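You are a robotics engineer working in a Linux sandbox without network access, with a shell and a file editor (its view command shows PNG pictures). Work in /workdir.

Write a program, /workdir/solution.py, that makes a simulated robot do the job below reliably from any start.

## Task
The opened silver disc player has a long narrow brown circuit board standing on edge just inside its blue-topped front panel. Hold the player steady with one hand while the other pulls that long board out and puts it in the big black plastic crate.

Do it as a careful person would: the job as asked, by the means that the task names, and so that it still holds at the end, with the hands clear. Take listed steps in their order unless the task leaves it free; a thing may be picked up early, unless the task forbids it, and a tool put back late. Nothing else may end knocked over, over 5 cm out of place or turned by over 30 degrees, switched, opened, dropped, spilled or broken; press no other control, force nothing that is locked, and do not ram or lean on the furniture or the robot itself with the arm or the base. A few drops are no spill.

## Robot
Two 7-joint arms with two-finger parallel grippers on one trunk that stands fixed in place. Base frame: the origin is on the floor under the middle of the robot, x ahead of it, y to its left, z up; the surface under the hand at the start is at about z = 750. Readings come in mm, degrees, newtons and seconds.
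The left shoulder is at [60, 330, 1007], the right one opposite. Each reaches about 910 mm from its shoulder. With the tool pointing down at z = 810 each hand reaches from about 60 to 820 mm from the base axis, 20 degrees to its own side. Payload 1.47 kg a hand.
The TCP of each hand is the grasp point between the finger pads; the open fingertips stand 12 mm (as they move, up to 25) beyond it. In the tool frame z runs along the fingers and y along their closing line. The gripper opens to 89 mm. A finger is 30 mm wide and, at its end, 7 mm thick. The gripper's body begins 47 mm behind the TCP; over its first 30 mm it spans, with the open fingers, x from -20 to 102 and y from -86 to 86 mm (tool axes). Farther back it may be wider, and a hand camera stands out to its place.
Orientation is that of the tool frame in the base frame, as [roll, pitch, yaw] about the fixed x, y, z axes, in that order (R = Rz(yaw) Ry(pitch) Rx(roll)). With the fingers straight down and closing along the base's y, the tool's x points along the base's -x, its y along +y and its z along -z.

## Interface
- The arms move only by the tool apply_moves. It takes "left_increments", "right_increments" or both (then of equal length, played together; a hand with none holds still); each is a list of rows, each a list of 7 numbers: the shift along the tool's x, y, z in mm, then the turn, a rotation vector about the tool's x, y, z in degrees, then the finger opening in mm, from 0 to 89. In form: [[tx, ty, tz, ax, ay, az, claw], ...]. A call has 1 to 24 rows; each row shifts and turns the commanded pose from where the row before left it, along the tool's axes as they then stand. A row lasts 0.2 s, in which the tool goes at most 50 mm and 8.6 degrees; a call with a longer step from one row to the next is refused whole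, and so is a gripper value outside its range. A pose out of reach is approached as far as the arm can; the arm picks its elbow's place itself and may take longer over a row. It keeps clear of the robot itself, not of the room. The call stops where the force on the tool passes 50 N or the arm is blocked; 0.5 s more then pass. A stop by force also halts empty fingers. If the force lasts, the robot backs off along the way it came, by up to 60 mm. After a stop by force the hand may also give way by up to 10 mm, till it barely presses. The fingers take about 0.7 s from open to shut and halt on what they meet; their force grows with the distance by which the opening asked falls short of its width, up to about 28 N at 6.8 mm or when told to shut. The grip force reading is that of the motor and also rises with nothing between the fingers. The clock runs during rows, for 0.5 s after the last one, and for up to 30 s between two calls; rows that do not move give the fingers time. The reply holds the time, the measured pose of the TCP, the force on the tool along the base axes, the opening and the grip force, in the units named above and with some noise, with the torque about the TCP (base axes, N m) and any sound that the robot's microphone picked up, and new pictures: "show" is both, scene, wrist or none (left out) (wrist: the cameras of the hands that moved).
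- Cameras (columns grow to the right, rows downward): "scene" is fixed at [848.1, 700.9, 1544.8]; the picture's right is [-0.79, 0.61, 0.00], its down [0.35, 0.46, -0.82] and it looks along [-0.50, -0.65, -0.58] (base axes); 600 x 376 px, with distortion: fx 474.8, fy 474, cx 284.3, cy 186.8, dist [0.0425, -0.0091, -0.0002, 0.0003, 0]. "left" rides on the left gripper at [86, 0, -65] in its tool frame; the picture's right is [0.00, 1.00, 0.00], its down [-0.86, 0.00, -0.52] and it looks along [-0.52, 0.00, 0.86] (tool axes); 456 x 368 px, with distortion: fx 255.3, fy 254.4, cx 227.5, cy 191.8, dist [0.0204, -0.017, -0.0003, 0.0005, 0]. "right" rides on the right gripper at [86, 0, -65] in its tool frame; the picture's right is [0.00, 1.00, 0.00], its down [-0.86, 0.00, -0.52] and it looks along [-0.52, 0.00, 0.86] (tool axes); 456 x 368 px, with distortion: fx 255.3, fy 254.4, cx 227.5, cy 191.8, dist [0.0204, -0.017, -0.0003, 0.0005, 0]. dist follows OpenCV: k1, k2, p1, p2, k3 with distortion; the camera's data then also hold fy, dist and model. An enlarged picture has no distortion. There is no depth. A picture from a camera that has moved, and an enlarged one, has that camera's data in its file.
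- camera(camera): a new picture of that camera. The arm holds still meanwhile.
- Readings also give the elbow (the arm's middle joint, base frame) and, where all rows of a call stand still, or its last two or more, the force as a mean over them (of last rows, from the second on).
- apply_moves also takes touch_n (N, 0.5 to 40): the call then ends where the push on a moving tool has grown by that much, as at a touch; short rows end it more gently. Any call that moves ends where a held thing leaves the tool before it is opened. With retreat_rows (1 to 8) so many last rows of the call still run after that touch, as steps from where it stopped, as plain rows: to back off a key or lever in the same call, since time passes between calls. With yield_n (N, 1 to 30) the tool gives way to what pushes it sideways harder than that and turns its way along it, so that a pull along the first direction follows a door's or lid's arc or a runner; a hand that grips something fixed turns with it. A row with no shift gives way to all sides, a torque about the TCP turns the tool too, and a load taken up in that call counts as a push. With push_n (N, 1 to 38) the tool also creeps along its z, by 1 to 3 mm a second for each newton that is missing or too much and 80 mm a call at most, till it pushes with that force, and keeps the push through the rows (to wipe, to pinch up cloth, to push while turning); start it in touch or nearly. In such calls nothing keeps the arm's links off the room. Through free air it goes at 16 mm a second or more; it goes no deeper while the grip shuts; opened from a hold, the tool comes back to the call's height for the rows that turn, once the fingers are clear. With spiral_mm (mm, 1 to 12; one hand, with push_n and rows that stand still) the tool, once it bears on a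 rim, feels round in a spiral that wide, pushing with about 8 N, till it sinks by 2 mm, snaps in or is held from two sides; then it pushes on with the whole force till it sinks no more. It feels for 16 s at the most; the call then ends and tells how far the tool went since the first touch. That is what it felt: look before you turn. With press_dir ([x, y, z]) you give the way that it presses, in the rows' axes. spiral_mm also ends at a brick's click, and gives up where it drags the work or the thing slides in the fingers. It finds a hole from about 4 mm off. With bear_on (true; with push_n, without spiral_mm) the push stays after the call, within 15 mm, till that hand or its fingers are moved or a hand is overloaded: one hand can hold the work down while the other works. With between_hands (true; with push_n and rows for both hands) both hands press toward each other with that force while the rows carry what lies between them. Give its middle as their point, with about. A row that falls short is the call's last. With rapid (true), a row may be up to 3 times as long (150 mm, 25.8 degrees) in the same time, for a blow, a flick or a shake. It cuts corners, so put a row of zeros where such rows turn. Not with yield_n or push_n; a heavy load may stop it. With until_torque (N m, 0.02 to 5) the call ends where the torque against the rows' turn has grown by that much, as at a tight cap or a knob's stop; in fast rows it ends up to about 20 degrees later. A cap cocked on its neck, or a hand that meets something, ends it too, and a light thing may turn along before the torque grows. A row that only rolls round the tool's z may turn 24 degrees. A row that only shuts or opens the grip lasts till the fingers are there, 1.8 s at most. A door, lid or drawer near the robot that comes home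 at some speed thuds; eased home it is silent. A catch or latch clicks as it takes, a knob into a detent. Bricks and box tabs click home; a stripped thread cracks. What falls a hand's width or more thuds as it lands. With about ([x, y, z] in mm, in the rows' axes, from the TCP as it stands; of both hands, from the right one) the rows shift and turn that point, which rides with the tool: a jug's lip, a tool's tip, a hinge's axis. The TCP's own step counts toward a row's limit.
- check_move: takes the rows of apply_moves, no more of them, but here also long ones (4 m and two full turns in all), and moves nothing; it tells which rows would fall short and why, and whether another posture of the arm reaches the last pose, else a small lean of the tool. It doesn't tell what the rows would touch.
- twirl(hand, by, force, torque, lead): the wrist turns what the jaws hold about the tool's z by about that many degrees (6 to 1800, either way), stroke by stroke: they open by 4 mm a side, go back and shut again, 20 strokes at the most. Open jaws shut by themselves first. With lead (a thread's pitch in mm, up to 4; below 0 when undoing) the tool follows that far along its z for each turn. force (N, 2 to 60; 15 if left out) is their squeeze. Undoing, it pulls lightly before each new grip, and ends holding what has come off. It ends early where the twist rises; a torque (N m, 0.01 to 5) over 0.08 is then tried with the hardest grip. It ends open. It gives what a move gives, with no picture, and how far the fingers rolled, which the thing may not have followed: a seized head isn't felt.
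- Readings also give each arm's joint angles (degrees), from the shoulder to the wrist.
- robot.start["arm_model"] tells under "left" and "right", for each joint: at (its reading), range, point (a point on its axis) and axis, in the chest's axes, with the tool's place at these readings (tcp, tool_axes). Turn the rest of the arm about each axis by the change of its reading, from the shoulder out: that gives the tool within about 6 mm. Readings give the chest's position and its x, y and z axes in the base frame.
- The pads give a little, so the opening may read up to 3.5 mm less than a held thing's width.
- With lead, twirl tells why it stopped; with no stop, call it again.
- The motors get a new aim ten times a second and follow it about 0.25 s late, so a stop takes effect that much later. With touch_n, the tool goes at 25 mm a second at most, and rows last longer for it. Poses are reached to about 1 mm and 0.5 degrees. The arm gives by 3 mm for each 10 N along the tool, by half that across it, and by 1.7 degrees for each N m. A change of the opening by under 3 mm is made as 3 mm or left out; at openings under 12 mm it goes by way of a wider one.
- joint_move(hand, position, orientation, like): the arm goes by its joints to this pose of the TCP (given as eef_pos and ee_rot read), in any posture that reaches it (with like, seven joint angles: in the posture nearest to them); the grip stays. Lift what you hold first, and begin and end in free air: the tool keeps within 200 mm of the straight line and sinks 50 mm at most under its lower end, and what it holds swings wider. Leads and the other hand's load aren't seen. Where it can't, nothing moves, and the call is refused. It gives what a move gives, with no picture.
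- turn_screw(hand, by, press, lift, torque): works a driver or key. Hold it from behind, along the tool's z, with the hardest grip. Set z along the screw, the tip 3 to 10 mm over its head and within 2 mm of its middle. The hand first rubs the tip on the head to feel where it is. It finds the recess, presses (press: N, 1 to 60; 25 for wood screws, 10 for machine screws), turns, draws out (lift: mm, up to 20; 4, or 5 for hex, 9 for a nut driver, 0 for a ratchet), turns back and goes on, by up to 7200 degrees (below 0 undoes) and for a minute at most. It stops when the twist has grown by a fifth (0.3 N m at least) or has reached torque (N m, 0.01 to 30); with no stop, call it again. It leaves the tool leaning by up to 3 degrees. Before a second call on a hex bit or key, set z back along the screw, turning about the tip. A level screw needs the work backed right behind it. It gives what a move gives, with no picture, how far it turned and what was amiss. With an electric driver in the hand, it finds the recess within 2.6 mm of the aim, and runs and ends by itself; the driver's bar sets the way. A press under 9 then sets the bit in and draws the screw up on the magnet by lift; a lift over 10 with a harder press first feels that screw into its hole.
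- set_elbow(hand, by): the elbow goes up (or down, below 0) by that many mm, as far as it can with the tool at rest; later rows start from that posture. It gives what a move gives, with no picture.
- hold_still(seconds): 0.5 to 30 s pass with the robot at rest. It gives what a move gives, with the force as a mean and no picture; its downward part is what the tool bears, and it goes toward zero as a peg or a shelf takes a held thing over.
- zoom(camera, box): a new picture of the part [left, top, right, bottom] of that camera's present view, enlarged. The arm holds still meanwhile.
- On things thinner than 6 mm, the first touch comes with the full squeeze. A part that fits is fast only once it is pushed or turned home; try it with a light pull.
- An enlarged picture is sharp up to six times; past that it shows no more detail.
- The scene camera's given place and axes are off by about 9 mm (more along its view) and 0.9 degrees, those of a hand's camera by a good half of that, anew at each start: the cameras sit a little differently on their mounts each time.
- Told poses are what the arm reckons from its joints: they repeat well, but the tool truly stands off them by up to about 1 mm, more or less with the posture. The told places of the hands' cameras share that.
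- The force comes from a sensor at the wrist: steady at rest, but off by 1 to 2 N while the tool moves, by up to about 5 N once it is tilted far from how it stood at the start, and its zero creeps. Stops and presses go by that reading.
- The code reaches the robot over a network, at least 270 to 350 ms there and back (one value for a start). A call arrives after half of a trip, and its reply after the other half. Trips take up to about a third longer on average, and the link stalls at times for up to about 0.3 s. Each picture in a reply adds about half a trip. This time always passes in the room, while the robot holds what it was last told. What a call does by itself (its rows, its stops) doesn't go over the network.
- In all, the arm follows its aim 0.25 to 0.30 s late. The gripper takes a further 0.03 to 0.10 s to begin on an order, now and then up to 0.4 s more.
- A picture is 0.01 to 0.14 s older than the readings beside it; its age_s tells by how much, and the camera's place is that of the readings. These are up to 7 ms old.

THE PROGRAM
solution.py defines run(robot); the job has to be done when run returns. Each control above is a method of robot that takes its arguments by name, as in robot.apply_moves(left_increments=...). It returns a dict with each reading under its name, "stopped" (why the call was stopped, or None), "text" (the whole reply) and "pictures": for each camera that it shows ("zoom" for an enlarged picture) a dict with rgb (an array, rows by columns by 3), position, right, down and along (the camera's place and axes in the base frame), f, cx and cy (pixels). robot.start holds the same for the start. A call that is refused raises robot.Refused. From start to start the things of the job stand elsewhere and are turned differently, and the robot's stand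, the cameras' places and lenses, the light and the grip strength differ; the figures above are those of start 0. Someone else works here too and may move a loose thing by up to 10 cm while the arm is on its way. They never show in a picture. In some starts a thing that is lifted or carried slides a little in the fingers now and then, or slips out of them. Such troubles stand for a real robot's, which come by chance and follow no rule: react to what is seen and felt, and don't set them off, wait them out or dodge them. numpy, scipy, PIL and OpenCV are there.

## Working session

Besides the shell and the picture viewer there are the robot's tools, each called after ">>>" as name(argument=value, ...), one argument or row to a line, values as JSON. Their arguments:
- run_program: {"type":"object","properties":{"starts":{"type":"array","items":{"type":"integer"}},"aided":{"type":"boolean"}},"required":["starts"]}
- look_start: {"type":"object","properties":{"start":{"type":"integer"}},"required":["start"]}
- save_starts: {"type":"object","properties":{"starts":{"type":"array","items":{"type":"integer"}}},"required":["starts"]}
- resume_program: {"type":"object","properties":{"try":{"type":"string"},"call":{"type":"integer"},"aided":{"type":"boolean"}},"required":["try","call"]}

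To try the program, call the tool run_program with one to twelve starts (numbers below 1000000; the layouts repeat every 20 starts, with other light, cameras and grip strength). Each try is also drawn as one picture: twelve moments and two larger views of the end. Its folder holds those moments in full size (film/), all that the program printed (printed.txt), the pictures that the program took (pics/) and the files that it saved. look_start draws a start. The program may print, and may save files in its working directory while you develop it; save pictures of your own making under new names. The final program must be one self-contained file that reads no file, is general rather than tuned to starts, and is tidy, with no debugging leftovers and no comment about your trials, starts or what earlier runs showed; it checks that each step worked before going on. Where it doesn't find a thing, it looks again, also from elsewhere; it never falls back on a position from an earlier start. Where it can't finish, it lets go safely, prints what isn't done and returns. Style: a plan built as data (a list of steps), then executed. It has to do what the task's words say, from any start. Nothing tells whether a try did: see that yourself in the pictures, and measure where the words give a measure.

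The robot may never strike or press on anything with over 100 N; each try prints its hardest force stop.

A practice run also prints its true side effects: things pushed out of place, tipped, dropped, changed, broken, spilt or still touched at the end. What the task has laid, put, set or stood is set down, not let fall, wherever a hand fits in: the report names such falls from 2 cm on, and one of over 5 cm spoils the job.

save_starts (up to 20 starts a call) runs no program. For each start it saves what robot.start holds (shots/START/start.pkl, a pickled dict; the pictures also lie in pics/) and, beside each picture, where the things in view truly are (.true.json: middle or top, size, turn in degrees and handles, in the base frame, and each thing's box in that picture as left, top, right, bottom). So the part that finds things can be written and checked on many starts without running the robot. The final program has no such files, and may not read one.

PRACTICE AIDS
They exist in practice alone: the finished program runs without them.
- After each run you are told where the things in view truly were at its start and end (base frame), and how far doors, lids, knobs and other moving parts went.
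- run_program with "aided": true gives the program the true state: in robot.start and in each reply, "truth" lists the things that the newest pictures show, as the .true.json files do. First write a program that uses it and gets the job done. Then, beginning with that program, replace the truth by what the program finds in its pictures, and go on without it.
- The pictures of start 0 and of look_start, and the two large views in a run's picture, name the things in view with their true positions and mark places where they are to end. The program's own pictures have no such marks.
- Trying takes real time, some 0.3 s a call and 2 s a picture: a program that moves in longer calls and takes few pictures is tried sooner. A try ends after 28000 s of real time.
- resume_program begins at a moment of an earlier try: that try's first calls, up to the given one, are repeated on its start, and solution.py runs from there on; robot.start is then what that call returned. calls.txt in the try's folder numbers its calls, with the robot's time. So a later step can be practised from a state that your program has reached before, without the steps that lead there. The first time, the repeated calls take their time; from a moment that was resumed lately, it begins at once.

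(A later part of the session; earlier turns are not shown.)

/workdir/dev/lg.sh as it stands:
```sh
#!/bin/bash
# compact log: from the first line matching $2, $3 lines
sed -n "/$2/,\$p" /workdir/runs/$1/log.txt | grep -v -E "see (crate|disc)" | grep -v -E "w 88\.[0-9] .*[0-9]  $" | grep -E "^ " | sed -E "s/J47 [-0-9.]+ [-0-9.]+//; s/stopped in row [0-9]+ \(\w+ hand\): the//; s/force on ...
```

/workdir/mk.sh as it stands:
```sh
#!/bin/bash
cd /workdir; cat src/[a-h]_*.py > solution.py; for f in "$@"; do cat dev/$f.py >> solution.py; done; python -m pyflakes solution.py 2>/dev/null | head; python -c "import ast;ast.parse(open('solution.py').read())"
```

```bash
cd /workdir && cat src/e_room.py src/f_plan.py src/g_hand.py
```

```text
# ---------------------------------------------------------------- what is in the way

RIM, CRATE_FLOOR, CRATE_INSIDE = TABLE + 170, TABLE + 12, np.array([189.0, 139.0])
PLAYER_TOP, ABOVE_PLAYER, ABOVE_CRATE = TABLE + 56, TABLE + 130, RIM + 70

# Boxes as ranges of x, y and z in each thing's own frame.
PLAYER_BOXES = np.array([
    [(-108, -88), (-175, 175), (0, 56)], [(100, 102), (-175, 175), (0, 52)],
    [(-88, 102), (-175, -173), (0, 25)], [(-88, 102), (173, 175), (0, 40)],
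    [(-88, 102), (-175, 175), (0, 2)],
    [(-58, 77), (-158, -72), (0, 11)], [(-42, 72), (-157, -85), (0, 34)],
    [(-54, 66), (80, 160), (0, 11)], [(-42, 62), (85, 158), (0, 24)],
], float)
CRATE_BOXES = np.array([
    [(-200, -189), (-150, 150), (0, 170)], [(189, 200), (-150, 150), (0, 170)],
    [(-200, 200), (-150, -139), (0, 170)], [(-200, 200), (139, 150), (0, 170)],
    *([x, y, (0, 170)] for x in ((-200, -175), (175, 200)) for y in ((-150, -125), (125, 150))),
], float)
SLAB_BOXES = np.array([[(-19, 19), (-160, 160), (-1, 1)]], float)


def skin(box, spacing):
    """Points all over a box's surface."""
    axes = [np.linspace(a, b, int(np.ceil((b - a) / spacing)) + 1) for a, b in box]
    points = np.array(list(itertools.product(*axes)))
    return points[np.any((points == points.min(axis=0)) | (points == points.max(axis=0)), axis=1)]


BOARD_SHAPE = np.vstack([skin(SLAB_BOXES[0], 19), LOOP, skin([(22, 28), (-167, -158), (12, 22)], 10)])
FINGER = np.vstack([skin([(-15, 15), (0, 7), (-41, 0)], 3.75),
                    skin([(-8, 8), (7, 14.5), (-41, -8)], 4),
                    skin([(-14, 14), (0, 17), (-55, -41)], 9),
                    *(polyline([[x, 15, -43], [x, 52, -78]], 5) for x in (-8, 8))])
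HAND_BODY = np.vstack([skin(box, 19) for box in (
    [(-27, 27), (-55, 55), (-75, -47)], [(-38, 38), (-55, 55), (-150, -60)],
    [(-70, -38), (-22, 22), (-125, -75)], [(70, 104), (-16, 16), (-82, -48)],
    [(-38, 38), (-38, 38), (-250, -150)])])


def tip_length(opening):
    """How far the fingertips stand beyond the TCP."""
    return 25.0 - 13.0 * (opening / 89.0) ** 2


def fingers(opening):
    finger = FINGER + [0, opening / 2, tip_length(opening)]
    return np.vstack([finger, finger * [1, -1, 1]])


def clearance(points, *solids):
    """The least distance from the points to the solids, each a pose with its boxes."""
    least = np.inf
    for pose, boxes in solids:
        local = pose.inverse()(points)[:, None]
        beyond = np.maximum(boxes[..., 0] - local, local - boxes[..., 1])
        distance = np.linalg.norm(np.maximum(beyond, 0), axis=2) + np.minimum(beyond.max(axis=2), 0)
        least = min(least, distance.min())
    return least


def within_crate(points, crate, spare=0.0):
    """Whether the points, seen from above, all lie inside the crate's walls."""
    return np.all(np.abs(crate.inverse()(points)[:, :2]) < CRATE_INSIDE + spare)


def find_swing(view, tool, in_hand):
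    """The board's place in the hand if its loop has swung between the pads, else None."""
    pieces = np.array([corners(Face("ochre", (-19, 19), (y, y + 20), 0)) for y in range(-160, 160, 20)])
    evidence = view.cues["ochre"] - 0.5
    hiding = fingers(8)[fingers(8)[:, 2] > -20]
    cv2.fillConvexPoly(evidence, cv2.convexHull(np.int32(view.project(tool(hiding)))), 0)

    def shown(held):
        placed, mask = (tool @ held)(pieces), np.zeros(evidence.shape, np.uint8)
        ahead = view.camera().inverse()(placed)[..., 2].min(axis=1) > 20
        for outline_pixels in np.int32(view.project(placed[ahead])):
            cv2.fillConvexPoly(mask, outline_pixels, 1)
        return np.sum(mask * evidence)

    best = max((Pose(15 * Z, turn(Y, angle)) @ in_hand.shifted(-15 * Z)
                for angle in range(-140, 141, 2)), key=shown)
    return best if shown(best) > max(shown(in_hand), 0) + 400 and best.gap(in_hand)[1] > 7 else None


# ---------------------------------------------------------------- choosing a grip

# widths: what the gripper may read when it holds; slack: how far short a touch may stop it;
# in_hand: the held board's pose in the tool's frame.
Grip = namedtuple("Grip", "merit pose opening widths slack on_loop in_hand")
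ON_LOOP = Pose([-13, -162, 20], np.column_stack([LOOP_WAY, np.cross(X, LOOP_WAY), X]))
MOST_LEAN = 52


def pinched(tool, board):
    """The loop in the tool's frame, and how far inside the pads' outline each point of it lies."""
    wire = tool.inverse()(board(LOOP))
    return wire, np.minimum(15 - np.abs(wire[:, 0]), 25 - wire[:, 2])


def loop_grip(tool, board, rolled, solids):
    """The pinch of the loop near that pose, which turns the board as rolled is turned, or None.
    It is the firmer the more wire it covers and the more that wire bends between the pads."""
    wire, cover = pinched(tool, board)
    if np.clip(cover, 0, 8).sum() < 30:
        return None
    between = wire[cover > -LOOP_THICKNESS / 2, 1]
    opening = max(14.0, np.ptp(between) + LOOP_THICKNESS + 7)
    tool = tool.shifted(tool.R[:, 1] * (between.min() + between.max()) / 2)
    room = min(clearance(tool(fingers(opening)), *solids, (board, SLAB_BOXES)),
               clearance(tool(fingers(LOOP_THICKNESS)), (board, SLAB_BOXES)))
    pivot = LOOP[cover > 0].mean(axis=0)
    held = rolled.shifted(board(pivot) - rolled(pivot))
    wire, cover = pinched(tool, held)
    bite = np.clip(cover, 0, 8).sum()
    if room < 1 or bite < 30:
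        return None
    bend = np.sqrt(abs(np.linalg.eigvalsh(np.cov(wire[cover > 0, ::2].T))[0]))
    merit = min(bite, 110) + 25 * min(bend, 2.2) + 15 * min(room, 3) - opening
    return Grip(merit, tool, opening, (2, 7), 5, True, tool.inverse() @ held)


def loop_grips(board, solids):
    """Pinches of the wire loop by its flat sides. A board that only leans may also be gripped
    as if it stood upright; the pinch then rolls it up."""
    lean = round(np.degrees(np.arctan2(board.R[2, 2], -board.R[2, 0])))
    for roll, tilt in itertools.product({0, lean if abs(lean) < MOST_LEAN else 0},
                                        (30, *range(25, -315, -10))):
        rolled = board.turned(Y, roll)
        on_loop = Pose(board(ON_LOOP.p), rolled.R @ ON_LOOP.R).turned(Y, tilt)
        if on_loop.R[2, 2] > -0.7:
            continue
        grips = [loop_grip(on_loop.shifted(on_loop.R @ [aside, 0, -back]), board, rolled, solids)
                 for aside in np.arange(-12, 12.1, 1.5) for back in range(6, 21, 2)]
        if any(grips):
            best = max(filter(None, grips), key=lambda grip: grip.merit)
            for half_turn in (0, 180):
                tool = best.pose.turned(Z, half_turn)
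                yield best._replace(merit=best.merit - abs(tilt - 25) / 2 - half_turn / 10, pose=tool,
                                    in_hand=tool.inverse() @ best.pose @ best.in_hand)


def edge_grips(board, solids):
    """Pinches across the width of a board that lies about flat, square to it or leaning."""
    face_up = board if board.R[2, 2] > 0 else board.turned(Y, 180)
    if face_up.R[2, 2] < np.cos(np.radians(45)):
        return
    for along, quarter_turn in itertools.product(range(-120, 121, 30), (-90, 90)):
        on_face = Pose(face_up([0, along, 0]), face_up.R).turned(X, 180).turned(Z, quarter_turn)
        grips = []
        for lean, (opening, depth) in itertools.product((0, -15, 15), ((49.0, 6.0), (45.0, 4.0))):
            reach = depth + 19 * abs(np.sin(np.radians(lean)))
            pose = on_face.turned(X, lean).backed(tip_length(opening) - reach)
            above, below = (clearance(pose.backed(back)(fingers(opening)), *solids)
                            for back in (depth + 2, 0))
            free_below = below > 1 and pose(fingers(opening))[:, 2].min() > TABLE
            if above > 1.5 and (lean == 0 or free_below):
                merit = 300 + opening + 8 * np.clip(below, -2, 3) - abs(lean) - abs(along) / 3
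                grips.append(Grip(merit, pose, opening, (33, 41), depth + 4, False,
                                  pose.inverse() @ board))
        yield from sorted(grips, key=lambda grip: grip.merit)[-1:]


def way_in(hand, pose):
    """Poses that lead from above the crate's rim to just short of a grip."""
    ahead = hand.within_reach(pose.backed(120), spare=0)
    return [hand.within_reach(ahead.at_height(max(ahead.p[2], ABOVE_CRATE))), ahead, pose.backed(45)]


def gets_to(hand, grip, solids):
    """Whether the hand can come down to the grip and go up again without meeting anything."""
    high, ahead, short = way_in(hand, grip.pose)
    lift = hand.rising(grip.pose, ABOVE_CRATE - grip.pose.p[2])
    if not all(map(hand.reaches, [high, ahead, short, grip.pose, *lift])):
        return False
    open_hand = np.vstack([HAND_BODY, fingers(89)])
    return (all(clearance(pose(open_hand), *solids) > 8 for pose in hand.way(high, ahead, 20))
            and all(clearance(pose(HAND_BODY), *solids) > 4
                    for pose in [*hand.way(ahead, grip.pose, 20), *hand.way(grip.pose, lift[-1], 20)]))


def choose_grip(hands, board, player, crate, missed=()):
    """The hand, the grip and the route by which the board gets to the crate best, or None.
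    The first of the hands is preferred, and grips like those that have missed are avoided."""
    solids = (player.pose, PLAYER_BOXES), (crate.pose, CRATE_BOXES)

    def worth(choice):
        hand, grip = choice
        misses = sum(grip.pose.gap(pose)[0] < 40 and grip.pose.R[:, 2] @ pose.R[:, 2] > 0.992
                     for pose in missed)
        return grip.merit - 100 * (hands.index(hand) + misses) - 0.05 * abs(hand.twist(grip.pose))

    grips = [*edge_grips(board, solids), *loop_grips(board, solids)]
    choices = [choice for choice in itertools.product(hands, grips) if gets_to(*choice, solids)]
    for routes, (hand, grip) in itertools.product(ROUTES, sorted(choices, key=worth)[::-1]):
        route = best_route(routes, hand, grip.pose, grip, player, crate)
        if route:
            return hand, grip, route
    return None


def choose_hold(hand, player):
    """Where this hand pinches the player's rear wall, with its camera toward the wall's middle.
    At one end the pinch is shallow, to stay above the sockets."""
    spots = [pointing_down(player([101, y, z]), player.yaw - 90 * np.sign(y))
             for y, z in ((-125, 43), (125, 62))]
    spots = [spot for spot in spots if hand.reaches(spot) and hand.reaches(spot.backed(100))]
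    return max(spots, key=lambda spot: hand.side * spot.p[1], default=None)


# ---------------------------------------------------------------- choosing a route

# goal: the thing that takes the board; height: how high the board's lowest point travels;
# stations: the tool's poses over the goal, entering it, inside it and down, in the goal's frame.
Route = namedtuple("Route", "goal height stations")
HEADROOM = 55.0


def layings(board):
    """Orientations with the board's length level: spun about the vertical and rolled a little."""
    along = board.R[:, 1]
    level = turn(unit(np.cross(Z, along)), np.degrees(np.arcsin(along[2]))) @ board.R
    rolled = [level @ turn(Y, roll) for roll in (-24, -12, 0, 12, 24)]
    return [turn(Z, spin) @ axes for spin in range(-180, 180, 3) for axes in rolled]


def into_crate(hand, board, grip, player, crate):
    """Ways to lay the board on the crate's floor, each with its merit."""
    load = grip.in_hand(BOARD_SHAPE)
    everything = np.vstack([load, fingers(grip.opening)[::5], HAND_BODY])

    def centred(pose, points):
        local = crate.pose.inverse()(pose(points))
        return pose.shifted(crate.pose.R @ ((local.min(0) + local.max(0)) * [-0.5, -0.5, 0]))

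    def room(points):
        return clearance(points, (crate.pose, CRATE_BOXES))

    for laid in layings(board):
        down = Pose(crate.pose.p, laid) @ grip.in_hand.inverse()
        down = down.shifted((CRATE_FLOOR - down(everything)[:, 2].min()) * Z)
        sunk = everything[down(everything)[:, 2] < RIM + 15]
        down = centred(down, sunk)
        if not hand.reaches(down) or not within_crate(down(sunk), crate.pose):
            continue
        shifts = [[0, 0, 0]] + [7 * turn(Z, way) @ X for way in range(0, 360, 45)]
        down = max((down.shifted(shift) for shift in shifts), key=lambda pose: room(pose(sunk)))
        entry = centred(down, load)
        entered = entry.shifted((RIM - entry(load)[:, 2].max()) * Z)
        over = entry.shifted((RIM + HEADROOM - entry(load)[:, 2].min()) * Z)
        stations = [over, entered, down.at_height(entered.p[2] - 25), down]
        least = min(room(pose(everything)) for pose in stations[1:])
        if least > 6:
            yield min(least, 60) + 10 * laid[2, 2], Route(crate, RIM + HEADROOM, stations)


def across_player(hand, board, grip, player, crate):
    """Ways to lay the board face up across the player's walls, where its edges are free
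    for a better grip, each with its merit."""
    solids = (player.pose, PLAYER_BOXES), (crate.pose, CRATE_BOXES)
    whole_hand = np.vstack([HAND_BODY, fingers(grip.opening + 10)])
    for laid in layings(board):
        crossing = abs(laid[:, 1] @ player.pose.R[:, 0])
        if laid[2, 2] > 0.8 and crossing > 0.85:
            lying = Pose(player.pose([-4, 0, PLAYER_TOP - TABLE + 19 * abs(laid[2, 0])]), laid)
            down = lying @ grip.in_hand.inverse()
            stations = [down.shifted(up * Z) for up in (HEADROOM, 32, 24, 0)]
            if all(clearance(pose(whole_hand), *solids) > 10 for pose in stations):
                yield 20 * laid[2, 2] + 20 * crossing, Route(player, PLAYER_TOP + HEADROOM, stations)


ROUTES = (into_crate, across_player)


def way_up(hand, tool, grip, route):
    """Poses that lift the held board to the height at which it travels."""
    return hand.rising(tool, route.height - (tool @ grip.in_hand)(BOARD_SHAPE)[:, 2].min())


def best_route(routes, hand, tool, grip, player, crate):
    """The best of those routes that the hand can follow from the tool's pose, or None."""
    def worth(option):
        merit, route = option
        return merit - 0.04 * abs(hand.twist(route.stations[-1]) - hand.twist(tool))

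    moved = np.vstack([grip.in_hand(BOARD_SHAPE), HAND_BODY])
    for _, route in sorted(routes(hand, tool @ grip.in_hand, grip, player, crate), key=worth)[::-1]:
        lift = way_up(hand, tool, grip, route)
        if not all(map(hand.reaches, lift + route.stations)):
            continue
        swept = np.array([pose(moved) for pose in hand.way(lift[-1], route.stations[0], 40)])
        if (swept[:, :len(BOARD_SHAPE), 0].min() > hand.shoulder[0] + 110
                and clearance(np.vstack(swept), (crate.pose, CRATE_BOXES)) > 10):
            frame = route.goal.pose.inverse()
            return route._replace(stations=[frame @ pose for pose in route.stations])
    return None


# ---------------------------------------------------------------- the hands

class Setback(Exception):
    """A step did not work out."""


class Slipped(Setback):
    """The board is no longer in the fingers."""


class Hand:
    """One arm with its gripper and its camera."""

    CAMERA, CAMERA_TILT = np.array([86.0, 0.0, -65.0]), 31.0
    WRIST_BACK, WRIST_ASIDE, LONGEST_STRETCH = 247.0, 76.0, 642.0

    def __init__(self, robot, name, readings):
        self.robot, self.name, self.readings = robot, name, readings
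        self.side = 1 if name == "left" else -1
        chest = Pose(readings["chest position"], np.transpose(readings["chest axes"]))
        self.shoulder = chest(readings["arm_model"][name]["point"][0])
        self.standby = pointing_down([350, 520 * self.side, 1120], -45 * self.side)
        self.mount = Mount(4.0, 0.4)
        self.opening = 89.0

    @property
    def pose(self):
        turned = Rotation.from_euler("xyz", self.readings[f"{self.name}_ee_rot"], degrees=True)
        return Pose(self.readings[f"{self.name}_eef_pos"], turned.as_matrix())

    @property
    def width(self):
        return self.readings[f"{self.name}_gripper_width"]

    @property
    def force(self):
        return np.array(self.readings[f"{self.name}_force"], float)

    def twist(self, pose):
        """The tool's heading against the arm's, counted within the wrist's one turn."""
        bearing = heading(pose.backed(self.WRIST_BACK).p - self.shoulder)
        return wrap(pose.yaw - bearing + 20 * self.side) - 20 * self.side

    def reaches(self, pose, spare=0.0):
        x, y, z = pose.backed(self.WRIST_BACK).inverse()(self.shoulder)
        stretch = np.hypot(np.hypot(x, y) - self.WRIST_ASIDE, z)
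        return (200 < stretch < self.LONGEST_STRETCH - spare
                and abs(self.twist(pose) + 15 * self.side) < 155)

    def inward(self, pose):
        """The level direction from the pose toward the shoulder."""
        return unit((self.shoulder - pose.p) * [1, 1, 0])

    def within_reach(self, pose, spare=12.0):
        """The pose, drawn toward the shoulder until the arm reaches it with some to spare."""
        drawn = (pose.shifted(distance * self.inward(pose)) for distance in range(0, 200, 3))
        return next((nearer for nearer in drawn if self.reaches(nearer, spare)), pose)

    def rising(self, pose, rise):
        """Poses that go up as straight as the reach allows."""
        return [self.within_reach(pose.shifted(up * Z)) for up in np.linspace(0, max(rise, 0), 4)[1:]]

    def way(self, a, b, pace):
        """Poses along the straight line from a to b that never turn the wrist past its stop."""
        spin = self.twist(b) - self.twist(a)
        spin += wrap(b.yaw - a.yaw - spin)
        rest = rotation_vector(a.R.T @ turn(Z, -spin) @ b.R)
        count = int(max(a.gap(b)[0] / pace, (abs(spin) + np.linalg.norm(rest)) / 7.5)) + 1
        return [Pose(a.p + (b.p - a.p) * share, turn(Z, spin * share) @ a.R @ turn(rest, share))
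                for share in np.arange(1, count + 1) / count]

    def play(self, steps, **options):
        """Plays shifts and turns in the tool's axes; tells whether a touch ended them."""
        rows = [[*map(float, step), float(self.opening)] for step in steps]
        for first in range(0, len(rows), 24):
            increments = {f"{self.name}_increments": rows[first:first + 24]}
            self.readings.update(self.robot.apply_moves(**increments, **options))
            stop = self.readings["stopped"]
            if stop and "left the tool" in stop:
                raise Slipped("the board has slipped out of the fingers")
            if stop and "as much as was asked" not in stop:
                raise Setback(stop)
            if stop:
                return True
        return False

    def move(self, *goals, pace=40.0, **options):
        """Goes through the goals; tells whether a touch stopped it on the way."""
        poses = [self.pose]
        for goal in goals:
            poses += self.way(poses[-1], goal, pace)
        steps = [np.r_[a.inverse()(b.p), rotation_vector(a.R.T @ b.R)]
                 for a, b in zip(poses, poses[1:])]
        touched = self.play(steps, **options)
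        if not touched and np.any(np.greater(self.pose.gap(goals[-1]), (10, 5))):
            raise Setback(f"the {self.name} hand did not get where it was sent")
        return touched

    def push(self, shift, rows):
        """Shifts the aim, whether or not the hand can follow."""
        self.play([np.r_[shift @ self.pose.R / rows, 0, 0, 0]] * rows)

    def open(self, opening):
        self.opening = opening
        self.play(np.zeros((2, 6)))

    def shut(self, gives):
        """Shuts the fingers; a hand that gives centres itself on what they meet."""
        self.opening = 0.0
        if gives:
            self.play(np.zeros((12, 6)), yield_n=1)
        else:
            self.play(np.zeros((4, 6)))

    def withdraw(self, height):
        """Backs out along the fingers, then rises to that height."""
        if self.pose.p[2] < height - 25:
            self.move(self.pose.backed(25), pace=8)
            self.move(*self.rising(self.pose, height - self.pose.p[2]), pace=25)

    def look(self):
        return View(self.robot.camera(camera=self.name)["pictures"][self.name], self.mount)

    def look_at(self, target, yaw, lean, distance=350.0):
        """Takes a picture of the target from about the side of that yaw, leaning by so much."""
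        bearing = heading(target - self.shoulder)
        pose = pointing_down(target, bearing + np.clip(wrap(yaw - bearing), -120, 120),
                             self.CAMERA_TILT - lean)
        sight = pose.turned(Y, -self.CAMERA_TILT).R[:, 2]
        pose = pose.shifted(-distance * sight - pose.R @ self.CAMERA)
        self.opening = 89.0
        self.move(self.within_reach(pose.at_height(max(pose.p[2], ABOVE_CRATE))))
        return self.look()
```

```bash
cd /workdir && cat src/d_vision.py; cat dev/trace.py dev/drop.py
```

```text
# ---------------------------------------------------------------- seeing

def colour_cues(rgb):
    """Maps from 0 to 1: how blue, ochre, green, light, dark or like a white wire a pixel is."""
    smooth = cv2.GaussianBlur(rgb, (0, 0), 0.8)
    neutral = np.median(smooth.reshape(-1, 3), axis=0) + 1
    r, g, b = np.moveaxis(smooth * neutral.mean() / neutral, 2, 0)
    total = r + g + b + 15
    light = np.clip(0.6 + np.log(total / (3 * neutral.mean() + 15)), 0, 1)
    ridge = cv2.morphologyEx(np.log(b + 10), cv2.MORPH_TOPHAT, np.ones((9, 9)))
    cues = {
        "blue": ((b - np.maximum(r, g)) / total - 0.02) / 0.05 * (smooth.min(axis=2) < 205),
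        "ochre": ((np.minimum(r, g) - b) / total - 0.02) / 0.09,
        "green": ((g - np.maximum(r, b)) / total - 0.02) / 0.07,
        "light": light,
        "dark": 1 - light,
        "wire": cv2.dilate(ridge, np.ones((3, 3))),
    }
    return {name: np.clip(cue, 0, 1).astype(np.float32) for name, cue in cues.items()}


def read(image, pixels):
    """The image's values at an array of (column, row) places."""
    flat = pixels.reshape(pixels.shape[0], -1, 2).astype(np.float32)
    values = cv2.remap(image, flat, None, cv2.INTER_LINEAR, borderMode=cv2.BORDER_REPLICATE)
    return values.reshape(pixels.shape[:-1] + image.shape[2:])


class Mount:
    """How far a camera sits off its told place (shift and turn), and how sure that is."""

    def __init__(self, shift, angle):
        self.error = np.zeros(6)
        self.weight = np.diag(1 / np.repeat([shift, angle], 3) ** 2)


class View:
    """One picture together with the camera that took it."""

    def __init__(self, picture, mount):
        self.rgb = np.asarray(picture["rgb"], np.float32)
        self.cues = colour_cues(self.rgb)
        self.mount = mount
        self.told = Pose(picture["position"],
                         np.column_stack([picture[k] for k in ("right", "down", "along")]))
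        self.focal = np.array([picture["f"], picture.get("fy", picture["f"])])
        self.centre = np.array([picture["cx"], picture["cy"]])
        self.dist = picture.get("dist", [0.0] * 5)

    def camera(self, error=None):
        return self.told @ Pose(np.zeros(3), np.eye(3)).nudged(
            self.mount.error if error is None else error)

    def project(self, points, error=None):
        q = self.camera(error).inverse()(points)
        x, y = np.moveaxis(np.clip(q[..., :2] / np.maximum(q[..., 2:], 1.0), -2, 2), -1, 0)
        k1, k2, p1, p2, k3 = self.dist
        r2 = np.minimum(x * x + y * y, 2.0)
        radial = 1 + r2 * (k1 + r2 * (k2 + r2 * k3))
        u = x * radial + 2 * p1 * x * y + p2 * (r2 + 2 * x * x)
        v = y * radial + 2 * p2 * x * y + p1 * (r2 + 2 * y * y)
        return np.stack([u, v], axis=-1) * self.focal + self.centre

    def shows(self, pixels, margin=3):
        size = np.array(self.rgb.shape[1::-1])
        return np.all((pixels >= margin) & (pixels < size - margin), axis=-1)

    def contrast(self, cue, plane):
        """The cue on a grid of points, less its mean in their neighbourhood; 0 out of sight."""
        pixels = self.project(plane)
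        seen = self.shows(pixels).astype(np.float32)
        values = read(self.cues[cue], pixels) * seen
        around = cv2.blur(values, (31, 31)) / np.maximum(cv2.blur(seen, (31, 31)), 1e-3)
        return (values - around) * seen


def corners(face, grow=0.0):
    (x0, x1), (y0, y1) = np.add([face.x, face.y], [-grow, grow])
    return np.array([[x0, y0, face.z], [x1, y0, face.z], [x1, y1, face.z], [x0, y1, face.z]])


def stencil(faces, yaw, cell):
    """A kernel that gives the faces' mean less the mean of a band round them."""
    half = int(max(np.hypot(*corners(f).T[:2]).max() for f in faces) / cell) + 5
    masks = np.zeros((2, 2 * half + 1, 2 * half + 1), np.uint8)
    for (mask, grow), face in itertools.product(zip(masks, (0, 9)), faces):
        shape = (corners(face, grow - cell / 2) @ turn(Z, yaw).T)[:, :2] / cell + half
        cv2.fillConvexPoly(mask, np.int32(shape * 16), 255, cv2.LINE_AA, 4)
    inside, band = masks[0], cv2.subtract(masks[1], masks[0])
    return np.float32(inside / inside.sum() - band / band.sum())


def search(views, model, height=TABLE, near=None, cell=4.0):
    """The place and yaw at that height where the model suits the pictures best."""
    low, high = ((0, -750), (950, 750)) if near is None else (near.p[:2] - 380, near.p[:2] + 380)
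    gx, gy = np.meshgrid(*(np.arange(a, b, cell) for a, b in zip(low, high)))
    layers = []
    for (cue, z), faces in itertools.groupby(model.faces, lambda f: (f.cue, f.z)):
        plane = np.stack([gx, gy, np.full_like(gx, height + z)], axis=-1)
        layers.append((list(faces), sum(view.contrast(cue, plane) for view in views)))
    if near is None:
        yaws, allowed = np.arange(0, model.period, 3), True
    else:
        yaws = near.yaw + np.arange(-39, 40, 3)
        allowed = np.hypot(gx - near.p[0], gy - near.p[1]) < 150
    best = (-np.inf, None)
    for yaw in yaws:
        score = allowed * sum(
            cv2.filter2D(values, -1, stencil(faces, yaw, cell), borderType=cv2.BORDER_CONSTANT)
            for faces, values in layers)
        at = np.unravel_index(np.argmax(score), score.shape)
        if score[at] > best[0]:
            best = (score[at], Pose([gx[at], gy[at], height], turn(Z, yaw)))
    return best[1]


def outline(model):
    """Points along the faces' edges, with the edges' directions, the ways out and the cues."""
    rows = []
    for face in model.faces:
        for a, b in zip(corners(face), np.roll(corners(face), -1, axis=0)):
            length, along = np.linalg.norm(b - a), unit(b - a)
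            count = 0 if length < 15 else max(2, int(length / 13))
            rows += [(a + (b - a) * (i + 0.5) / count, along, np.cross(along, Z), face.cue)
                     for i in range(count)]
    return [np.array(column) for column in zip(*rows)]


def find_edges(view, model, pose, error, reach):
    """Seeks each outline point's edge within reach (mm). Gives the points that have one,
    the pixels where it lies, its normals in the picture, and the picture's scale there."""
    points, along, out, cues = outline(model)
    pixels, ahead, outside = (view.project(pose(points + d), error) for d in (0, along, out))
    tangent = ahead - pixels
    scale = np.linalg.norm(tangent, axis=1)
    normal = unit(tangent[:, ::-1] * [1, -1])
    normal *= np.sign(np.sum(normal * (outside - pixels), axis=1))[:, None]
    limit = np.clip(reach * scale, 2.5, 26)[:, None]
    steps = np.arange(-int(limit.max()) - 4, int(limit.max()) + 4.1, 0.5)
    grid = (pixels[:, None, None] + steps[:, None, None] * normal[:, None, None]
            + np.linspace(-3.5, 3.5, 7)[:, None] * tangent[:, None, None])
    slope = np.linalg.norm(np.gradient(read(view.rgb, grid).mean(axis=2), axis=1), axis=2)
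    cue = np.zeros_like(slope)
    for name in set(cues):
        cue[cues == name] = read(view.cues[name], grid[cues == name]).mean(axis=2)
    fall = (np.roll(cue, 5, axis=1) - np.roll(cue, -5, axis=1)) * (np.abs(steps) <= limit)
    best = np.argmax(np.sqrt(slope) * fall, axis=1)
    offset = steps[best]
    for _ in range(3):
        weight = slope ** 2 * np.exp(-0.5 * (steps - offset[:, None]) ** 2) + 1e-9
        offset = weight @ steps / weight.sum(axis=1)
    found = pixels + offset[:, None] * normal
    least = np.where(np.isin(cues, ("light", "dark")), 0.06, 0.3)
    good = (fall[np.arange(len(best)), best] > least) & view.shows(found) & view.shows(pixels)
    return points[good], found[good], normal[good], scale[good]


def fit(views, model, pose, learn=False):
    """Fits the model's pose, and the mount of the one camera that took the views, to the edges.
    Gives the pose and the number of edge points that agree with it in each view."""
    mount, start, error = views[0].mount, pose, views[0].mount.error.copy()
    size = 12 + 3 * len(views)
    prior = np.zeros((size, size))
    prior[:6, :6], prior[6:12, 6:12] = np.diag(model.freedom ** -2), mount.weight
    prior[12:, 12:] = np.diag(np.repeat([0.6] * (len(views) - 1) + [0.1], 3) ** -2.0)
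    wobble = np.zeros((len(views), 3))
    for reach in (14, 14, 9, 5, 3, 2):
        edges = [find_edges(v, model, pose.shifted(w), error, reach) for v, w in zip(views, wobble)]
        for _ in range(4):
            turned = rotation_vector(pose.R @ start.R.T)
            system, agree = prior.copy(), []
            pull = -prior @ np.r_[pose.p - start.p, turned, error - mount.error, wobble.ravel()]
            for i, (view, (points, found, normal, scale)) in enumerate(zip(views, edges)):
                def miss(step):
                    placed = pose.nudged(step[:6]).shifted(wobble[i])(points)
                    pixels = view.project(placed, error + step[6:])
                    return np.sum((pixels - found) * normal, axis=1) / np.hypot(0.45, 0.4 * scale)
                now = miss(np.zeros(12))
                slopes = np.zeros((len(now), size))
                slopes[:, :12] = np.array([miss(d) - now for d in np.eye(12) * 0.01]).T / 0.01
                slopes[:, 12 + 3 * i:15 + 3 * i] = slopes[:, :3]
                weighted = slopes.T / (1 + (now / (0.5 * reach)) ** 2) ** 2
                system += weighted @ slopes
                pull -= weighted @ now
                agree.append(int(np.sum(np.abs(now) < 1.5)))
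            step = np.linalg.solve(system, pull)
            pose, error = pose.nudged(step[:6]), error + step[6:12]
            wobble += step[12:].reshape(-1, 3)
    if learn:
        mount.error, mount.weight = error, np.linalg.inv(np.linalg.inv(system)[6:12, 6:12])
    return pose, agree



def best_fit(views, model, guesses):
    """Of the fits that start at the guesses, the one that most edge points agree with."""
    return max((fit(views, model, guess) for guess in guesses), key=lambda found: sum(found[1]))


class Standing:
    """A thing that stands on the table, followed from picture to picture."""

    def __init__(self, model):
        self.model, self.pose, self.views = model, None, []

    def follow(self, view, learn=False):
        """Takes in a new picture and tells whether it shows the thing. Earlier pictures of the
        same camera help, unless the thing has been moved since."""
        guesses = [search([view], self.model, near=self.pose)]
        if self.pose is not None:
            guesses.insert(0, on_table(self.pose))
        pose, (agree,) = best_fit([view], self.model, guesses)
        if agree < self.model.proof:
            return False
        if self.pose is None or np.any(np.greater(pose.gap(self.pose), (15, 2))):
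            self.views = []
        self.views.append(view)
        views = [earlier for earlier in self.views if earlier.mount is view.mount]
        self.pose, _ = fit(views[-4:], self.model, on_table(pose), learn)
        return True


def find_board(views, slot):
    """The pose of the board wherever it stands or lies, or None if it is not to be seen."""
    guesses = [slot] + [search(views, BOARD, TABLE + height) for height in (15, 55, 110, 170)]
    pose, agree = best_fit(views, BOARD, guesses)
    if sorted(agree)[-2] < BOARD.proof:
        return None

    def wire_shown(way_round):
        return sum(read(view.cues["wire"], view.project(way_round(LOOP))).mean() for view in views)

    return max((pose.turned(Y, a).turned(Z, b) for a in (0, 180) for b in (0, 180)), key=wire_shown)


# ---- development trace
import pickle as _pk, time as _tm
_log = open('log.txt', 'w'); np.set_printoptions(precision=1, suppress=True, linewidth=200)
def _p(*a): print(*a, file=_log, flush=True)
_play = Hand.play
def _tplay(s, steps, **o):
    try: return _play(s, steps, **o)
    finally:
        r = s.readings
        _p('   %5.1f'%r['time'], s.name[0], len(steps), o or '', s.pose.p, np.array(r[s.name+'_ee_rot']), 'F', s.force, 'w', s.width, 'J47', r[s.name+'_joint angles'][3], r[s.name+'_joint angles'][6], (r['stopped'] or '')[:75], [l for l in r['text'].split('\n') if 'heard' in l] or '')
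Hand.play = _tplay
_follow = Standing.follow
def _tfollow(s, v, learn=False):
    ok = _follow(s, v, learn)
    _p('   see', s.model.name, ok, None if s.pose is None else (s.pose.p, round(s.pose.yaw, 1)), len(s.views), v.mount.error if learn else '')
    return ok
Standing.follow = _tfollow
_fb = find_board; _n = [0]
def find_board(views, slot):
    b = _fb(views, slot); _n[0] += 1
    _pk.dump(dict(views=[(v.rgb.astype('u1'), v.told.p, v.told.R, v.focal, v.centre, v.dist) for v in views], err=views[0].mount.error, w=views[0].mount.weight, slot=(slot.p, slot.R), found=b and (b.p, b.R)), open(f'fb{_n[0]}.pkl', 'wb'))
    if b:
        q = SLOT @ slot.inverse() @ b
        _p('   board', b.p, 'in player', q.p, 'x', q.R[:, 0].round(2).tolist(), 'y', q.R[:, 1].round(2).tolist(), fit(views, BOARD, b if b.R[2,2]>0 else b.turned(Y,180))[1])
    return b
def _wrap(st):
    def act(job):
        _p(st.name); t = _tm.process_time()
        try: st.action(job)
        except Exception as e: _p('  !!', repr(e)); raise
        finally:
            if st.action is grip_board and job.grip: _p('   grip', job.worker.name, round(job.grip.merit), job.grip.pose.p, round(job.grip.opening), job.route and job.route.goal.model.name)
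    return st._replace(action=act)
PLAN = [_wrap(st) for st in PLAN]
_fs = find_swing
def find_swing(view, tool, in_hand):
    r = _fs(view, tool, in_hand)
    if r: _p('   swing', r.gap(in_hand))
    return r


# ---- development: forced drops (aided runs only)
import os as _os
def _truth(job, tag):
    T = job.robot.camera(camera=job.worker.name).get('truth') or []
    for t in (T['things'] if isinstance(T, dict) else T):
        if 'panel b' in t['name']:
            pts = job.board(BOARD_SHAPE); loc = job.board.inverse()(pts); c = job.board((loc.min(0) + loc.max(0)) / 2)
            _p('   TRUE', tag, t['centre'], t['yaw'], t['tilt'], 'est', c, round(np.degrees(np.arccos(-job.board.R[2, 0]))))
_state = {'n': 0}
_move = Hand.move
def _dropmove(s, *goals, **o):
    job = _state.get('job')
    if job and job.carrying and s is job.worker and _state['n'] == 0:
        poses = [s.pose]
        for g in goals: poses += s.way(poses[-1], g, 5)
        for i, q in enumerate(poses[1:]):
            _state['d'] = _state.get('d', 12) + q.gap(poses[i])[0]
            if _state['d'] >= _state['at']:
                _state['n'] = 1; _move(s, q, **o); s.open(30); s.opening = 0; s.play(np.zeros((1, 6)))
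                print('dropped at', round(_state['at']), s.pose.p)
                raise Slipped('forced')
    return _move(s, *goals, **o)
Hand.move = _dropmove
def _wrap2(st):
    def act(job):
        if 'job' not in _state:
            _state['job'] = job
            k = int(sum(job.robot.start['left_eef_pos']) * 10 + sum(job.robot.start['right_eef_pos']) * 10)
            _state['at'] = np.random.default_rng(k + SEED).uniform(*RANGE)
        try: st.action(job)
        finally:
            if st.name == LOCATE: _truth(job, '')
    return st._replace(action=act)
PLAN = [_wrap2(st) for st in PLAN]
```

>>> resume_program(
  try="022_start5",
  call=52,
  aided=true,
)

```text
start 5: the program crashed; ended at 126 s after 3 calls; force stops 0; side effects: none; picture: runs/026_start5/film.png
truly, at the start (base frame, mm): opened disc player middle [384.0, 188.0, 778.0], turned 124.0 degrees; long front panel board middle [433.0, 130.0, 781.0], turned 124.0 degrees; plastic crate middle [400.0, -233.0, 835.0], turned 180.0 degrees; white loom plug middle [278.0, 177.0, 770.0], turned 124.0 degrees; red wiring loom middle [334.0, 249.0, 772.0]; green logic board middle [281.0, 126.0, 766.0], turned 124.0 degrees; power supply board middle [474.0, 260.0, 772.0], turned 124.0 degrees
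truly, at the end (base frame, mm): opened disc player middle [384.0, 189.0, 778.0], turned 124.0 degrees; long front panel board middle [424.0, 140.0, 779.0], turned 130.0 degrees; plastic crate middle [400.0, -233.0, 835.0], turned 180.0 degrees; power supply board middle [474.0, 261.0, 772.0], turned 124.0 degrees; red wiring loom middle [334.0, 249.0, 772.0]; tied cable bundle middle [390.0, 480.0, 756.0], turned 115.0 degrees; white loom plug middle [278.0, 178.0, 770.0], turned 124.0 degrees; adapter cover middle [672.0, 66.0, 787.0], turned 85.0 degrees; green logic board middle [281.0, 127.0, 766.0], turned 124.0 degrees; wall adapter middle [665.0, 59.0, 761.0], turned 85.0 degrees; video tape mechanism middle [733.0, 452.0, 807.0], turned 99.0 degrees; video recorder chassis middle [863.0, 472.0, 874.0], turned 99.0 degrees; slim hard drive middle [906.0, 129.0, 788.0], turned -133.0 degrees
truly, parts that move: fan rotor turns from 0 (shut) to 360 (open) degrees: 0 at the start, 0 to 0 on the way, 0 at the end
Traceback (most recent call last):
  File "solution.py", line 1237, in run
    _run(robot)
    ~~~~^^^^^^^
  File "solution.py", line 1130, in run
    step.action(job)
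    ~~~~~~~~~~~^^^^^
  File "solution.py", line 1230, in _prep
    leave_player(job)
    ~~~~~~~~~~~~^^^^^
  File "solution.py", line 967, in leave_player
    if job.holder_in_the_way():
       ~~~~~~~~~~~~~~~~~~~~~^^
  File "solution.py", line 834, in holder_in_the_way
    toward_crate = self.crate.pose.p[1] - self.player.pose.p[1]
                   ^^^^^^^^^^^^^^^^^
AttributeError: 'NoneType' object has no attribute 'p'
```

```bash
cd /workdir && sed -i 's/^    leave_player(job)$/    let_go_of_player(job); job.holder.move(job.holder.standby)/' dev/res.py && cat dev/res.py && ./mk.sh trace drop seed res
```

```text
# ---- development: resume with a loose board
_run = run
def _prep(job):
    job.worker, job.holder = job.hands[::-1]
    job.worker.opening = max(14, job.worker.width); job.worker.withdraw(ABOVE_CRATE)
    job.holder.opening = 0
    let_go_of_player(job); job.holder.move(job.holder.standby)
    find_things(job)
    raise Setback('resumed')
PLAN.insert(0, Step('prep', _prep, LOCATE))
def run(robot):
    robot.start['arm_model'] = {'left': {'point': [[60, 330, 0]]}, 'right': {'point': [[60, -330, 0]]}}
    robot.start.setdefault('chest position', [0, 0, 1007]); robot.start.setdefault('chest axes', np.eye(3))
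    _run(robot)
```

>>> resume_program(
  try="022_start5",
  call=52,
  aided=true,
)

```text
start 5: the program ran to its end; ended at 411 s after 122 calls; force stops 0; side effects: none; picture: runs/027_start5/film.png
truly, at the start (base frame, mm): opened disc player middle [384.0, 188.0, 778.0], turned 124.0 degrees; long front panel board middle [433.0, 130.0, 781.0], turned 124.0 degrees; plastic crate middle [400.0, -233.0, 835.0], turned 180.0 degrees; white loom plug middle [278.0, 177.0, 770.0], turned 124.0 degrees; red wiring loom middle [334.0, 249.0, 772.0]; green logic board middle [281.0, 126.0, 766.0], turned 124.0 degrees; power supply board middle [474.0, 260.0, 772.0], turned 124.0 degrees
truly, at the end (base frame, mm): opened disc player middle [386.0, 190.0, 778.0], turned 124.0 degrees; long front panel board middle [397.0, -229.0, 775.0], turned -118.0 degrees; plastic crate middle [400.0, -232.0, 835.0], turned 180.0 degrees; tied cable bundle middle [390.0, 480.0, 756.0], turned 115.0 degrees; adapter cover middle [530.0, -510.0, 787.0], turned 102.0 degrees; wall adapter middle [525.0, -519.0, 761.0], turned 102.0 degrees; dusty circuit board middle [390.0, -690.0, 757.0], turned 87.0 degrees; fan rotor middle [550.0, -650.0, 763.0], turned to 0.0 degrees (shut 0.0, open 360.0); cooling fan middle [550.0, -650.0, 762.0], turned 90.0 degrees; red wiring loom middle [338.0, 251.0, 772.0]
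truly, parts that move: fan rotor turns from 0 (shut) to 360 (open) degrees: 0 at the start, 0 to 0 on the way, 0 at the end
Could not prep: resumed.
Could not see the board in the crate: it lies elsewhere.
Could not lift the board: the board has slipped out of the fingers.
Could not see the board in the crate: it lies elsewhere.
Could not carry the board: the disc player has been moved.
Could not see the board in the crate: it lies elsewhere.
Done: the board lies in the crate.
```

```bash
cd /workdir && dev/lg.sh 027_start5 "^find the board" 140 170
```

```text
 board [422.3 133.4 768.1] in player [-67.2 -1.2 18.2] x [0.91, 0.0, -0.41] y [-0.02, 1.0, -0.04] [51, 43, 47]
 TRUE [424.0, 140.0, 779.0] 130.0 65 est [421.9 139.4 777.4] 66
 !! Setback('it lies elsewhere')
 207.2 l 3 [573.7 257.4 846.5] [-147.8 20.3 121.2] F [-0.9 0.1 -1.5] w 14.3 
 209.9 l 2 t3 [559.1 234. 809.8] [-147.8 20.4 121.7] F [-0.8 0.3 -1.8] w 14.3 
 213.4 l 12 y1 [559.3 234.3 809.7] [-148.4 21.2 120. ] F [-0.5 -0.2 -1.8] w 4.8 
 grip left 120 [558. 233.2 815.1] 14 disc player
 215.1 l 4 [559.3 234. 816. ] [-148.7 21.1 119.8] F [-1.1 -0.1 -2. ] w 4.8 ['heard: pop']
 216.8 l 4 [559.1 234.2 821.8] [-148.5 21.3 119.8] F [-0.9 0.4 -2.6] w 4.8 
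 219.7 l 10 [558.6 235.9 888.9] [-148.1 20.9 120.1] F [-0.8 0.1 -2.1] w 3.6 
 221.5 l 3 [558. 235.5 918.3] [-148.3 20.9 120. ] F [-1.1 0.2 -1.9] w 0.0 held thing left the tool; the commanded p 
 !! Slipped('the board has slipped out of the fingers')
 223.1 l 2 [557.9 235.5 918.2] [-148.3 20.9 120. ] F [-1.1 0. -1.9] w 14.0 
 224.8 l 4 [565.7 248.5 937.8] [-148.3 20.9 120. ] F [-0.8 -0.2 -1.6] w 14.0 
 226.4 l 3 [565.9 248.9 990.5] [-148.4 20.9 120. ] F [-1. 0.1 -2.1] w 14.0 
 board [433.7 144.6 770.3] in player [-64.4 -17.4 20.4] x [1.0, 0.03, -0.03] y [-0.03, 1.0, -0.04] [47, 44, 45]
 TRUE [438.0, 147.0, 783.0] -149.0 90 est [435.5 147.4 780.9] 88
 !! Setback('it lies elsewhere')
 272.8 l 3 [599. 244.8 845.8] [-146.1 -3.4 122.9] F [-1.4 0.8 -1.7] w 13.7 
 275.5 l 2 t3 [576.7 233. 808.4] [-146.4 -3. 123.5] F [-1.6 0.6 -1.6] w 13.7 
 279.0 l 12 y1 [576.6 233. 808.3] [-146.5 -2.8 122.8] F [-1.3 0.6 -1.7] w 4.8 
 grip left 123 [575.9 234.2 809.1] 14 disc player
 280.7 l 4 [577.1 232.7 813.4] [-146.3 -2.6 122.6] F [-1.9 0.8 -3.8] w 4.8 
 282.5 l 4 [576.5 232.1 818.5] [-146.4 -2.8 122.6] F [-1.9 0.3 -7.4] w 4.8 
 284.1 l 4 [576. 232.6 824.7] [-146.5 -2.8 122.7] F [-2.6 -0.3 -7. ] w 4.8 
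 285.9 l 4 [577.1 233.7 833. ] [-146.3 -2.9 122.5] F [-1.4 1. -1.9] w 4.8 
 288.4 l 8 [576.2 231.9 886.7] [-146.6 -2.8 123. ] F [-1.4 0.5 -2.1] w 4.8 
 289.9 l 3 [576.2 232.5 907.1] [-146.5 -2.8 123. ] F [-1.3 0.7 -1.8] w 4.8 
 293.9 l 12 [496.1 56.4 892.1] [-144. -1.2 41.7] F [-1.3 1.4 -0.8] w 4.8 
 !! Setback('the disc player has been moved')
 298.3 l 3 [496.5 56.8 893. ] [-144. -1.3 41.8] F [-1.3 1.2 -0.7] w 4.8 
 300.1 l 1 [520.2 52. 892.4] [-144. -1.3 41.8] F [-1.2 1.5 -0.9] w 4.8 
 303.1 l 1 [515.3 59.5 876.9] [-144. -1.2 41.8] F [-1.2 1.5 -1. ] w 4.8 
 304.6 l 2 t4 [516. 58.4 861.4] [-144.2 -1.3 41.3] F [-1.1 1.4 -0.8] w 4.8 
 307.0 l 2 t2.5 [515.7 59.7 833.6] [-144.1 -1. 41.6] F [-1.1 1.5 -1. ] w 4.8 T
 308.6 l 2 [515.8 59.5 834. ] [-144.1 -1. 41.6] F [-1. 1.5 -0.5] w 24.1 
 310.3 l 4 [525.3 48.8 853.7] [-144.1 -1. 41.6] F [-1.1 1.4 -0.7] w 24.1 
 312.4 l 6 [496.6 64.7 990.3] [-144.1 -1. 41.6] F [-1.5 1.6 -0.7] w 24.1 
 board [397.5 180.5 804.8] in player [-14.2 -4.8 54.7] x [0.23, -0.97, -0.04] y [0.97, 0.23, -0.02] [52, 52, 52]
 TRUE [401.0, 178.0, 817.0] 124.0 90 est [400.8 179.3 815.4] 88
 !! Setback('it lies elsewhere')
 355.1 r 3 [397.9 182.3 865.1] [-177.5 1.6 137.3] F [-0.1 -0.6 -0.1] w 48.7 
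 357.8 r 2 t3 [397.7 182.2 821.2] [-177.5 1.6 137.3] F [-0.6 -0.6 -0.1] w 48.7 
 359.9 r 4 [397.4 182.5 822.2] [-177.7 1.5 137.8] F [0.1 0.7 2.2] w 38.1 
 grip right 373 [397.9 181.5 818.8] 49 crate
 361.6 r 4 [397.4 182.3 827.4] [-177.9 1.3 137.7] F [-0.3 0.2 -0.3] w 38.1 
 363.3 r 4 [396.8 181.7 833.5] [-177.9 1.3 137.7] F [0. 0.1 -0.3] w 38.1 
 366.2 r 10 [397.7 182.9 901.4] [-177.5 1.5 137.7] F [-0.1 0. -0.5] w 38.1 
 368.3 r 6 [397. 183.4 995.7] [-177.4 1.5 137.7] F [-0.3 0.1 -0.6] w 38.1 
 373.1 r 17 [398.7 -227.9 993.9] [170.4 -0.1 29.3] F [-0.2 -0.1 -0.2] w 38.1 
 375.6 r 1 [399.8 -224. 978.9] [170.4 0. 29.3] F [-0.2 0.2 -0.1] w 38.1 
 380.3 r 3 t4 [398.4 -223.5 883.1] [171.1 -0.1 29.8] F [-0.3 -0.2 0. ] w 38.1 
 385.4 r 4 t2.5 [398.7 -223.4 790.1] [170.7 -0.3 29.8] F [-0.8 -0.4 2. ] w 38.1 T
 387.1 r 2 [398.6 -223.6 790.1] [170.4 0.1 29.3] F [-0.4 -0.1 0. ] w 58.8 
 388.8 r 4 [396.6 -220. 814.1] [170.4 0.1 29.3] F [-0.3 -0.1 0.4] w 58.8 
 391.5 r 9 [396.6 -221.2 990.4] [170.5 -0.1 29.4] F [0.1 -0.1 0. ] w 58.8 
 board [400.2 -227.7 763.1] in player [-353.1 222. 13.2] x [-1.0, 0.08, 0.02] y [-0.08, -1.0, 0.0] [51, 52, 50]
 TRUE [397.0, -229.0, 775.0] -118.0 90 est [397.5 -230.1 773.7] 91
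```

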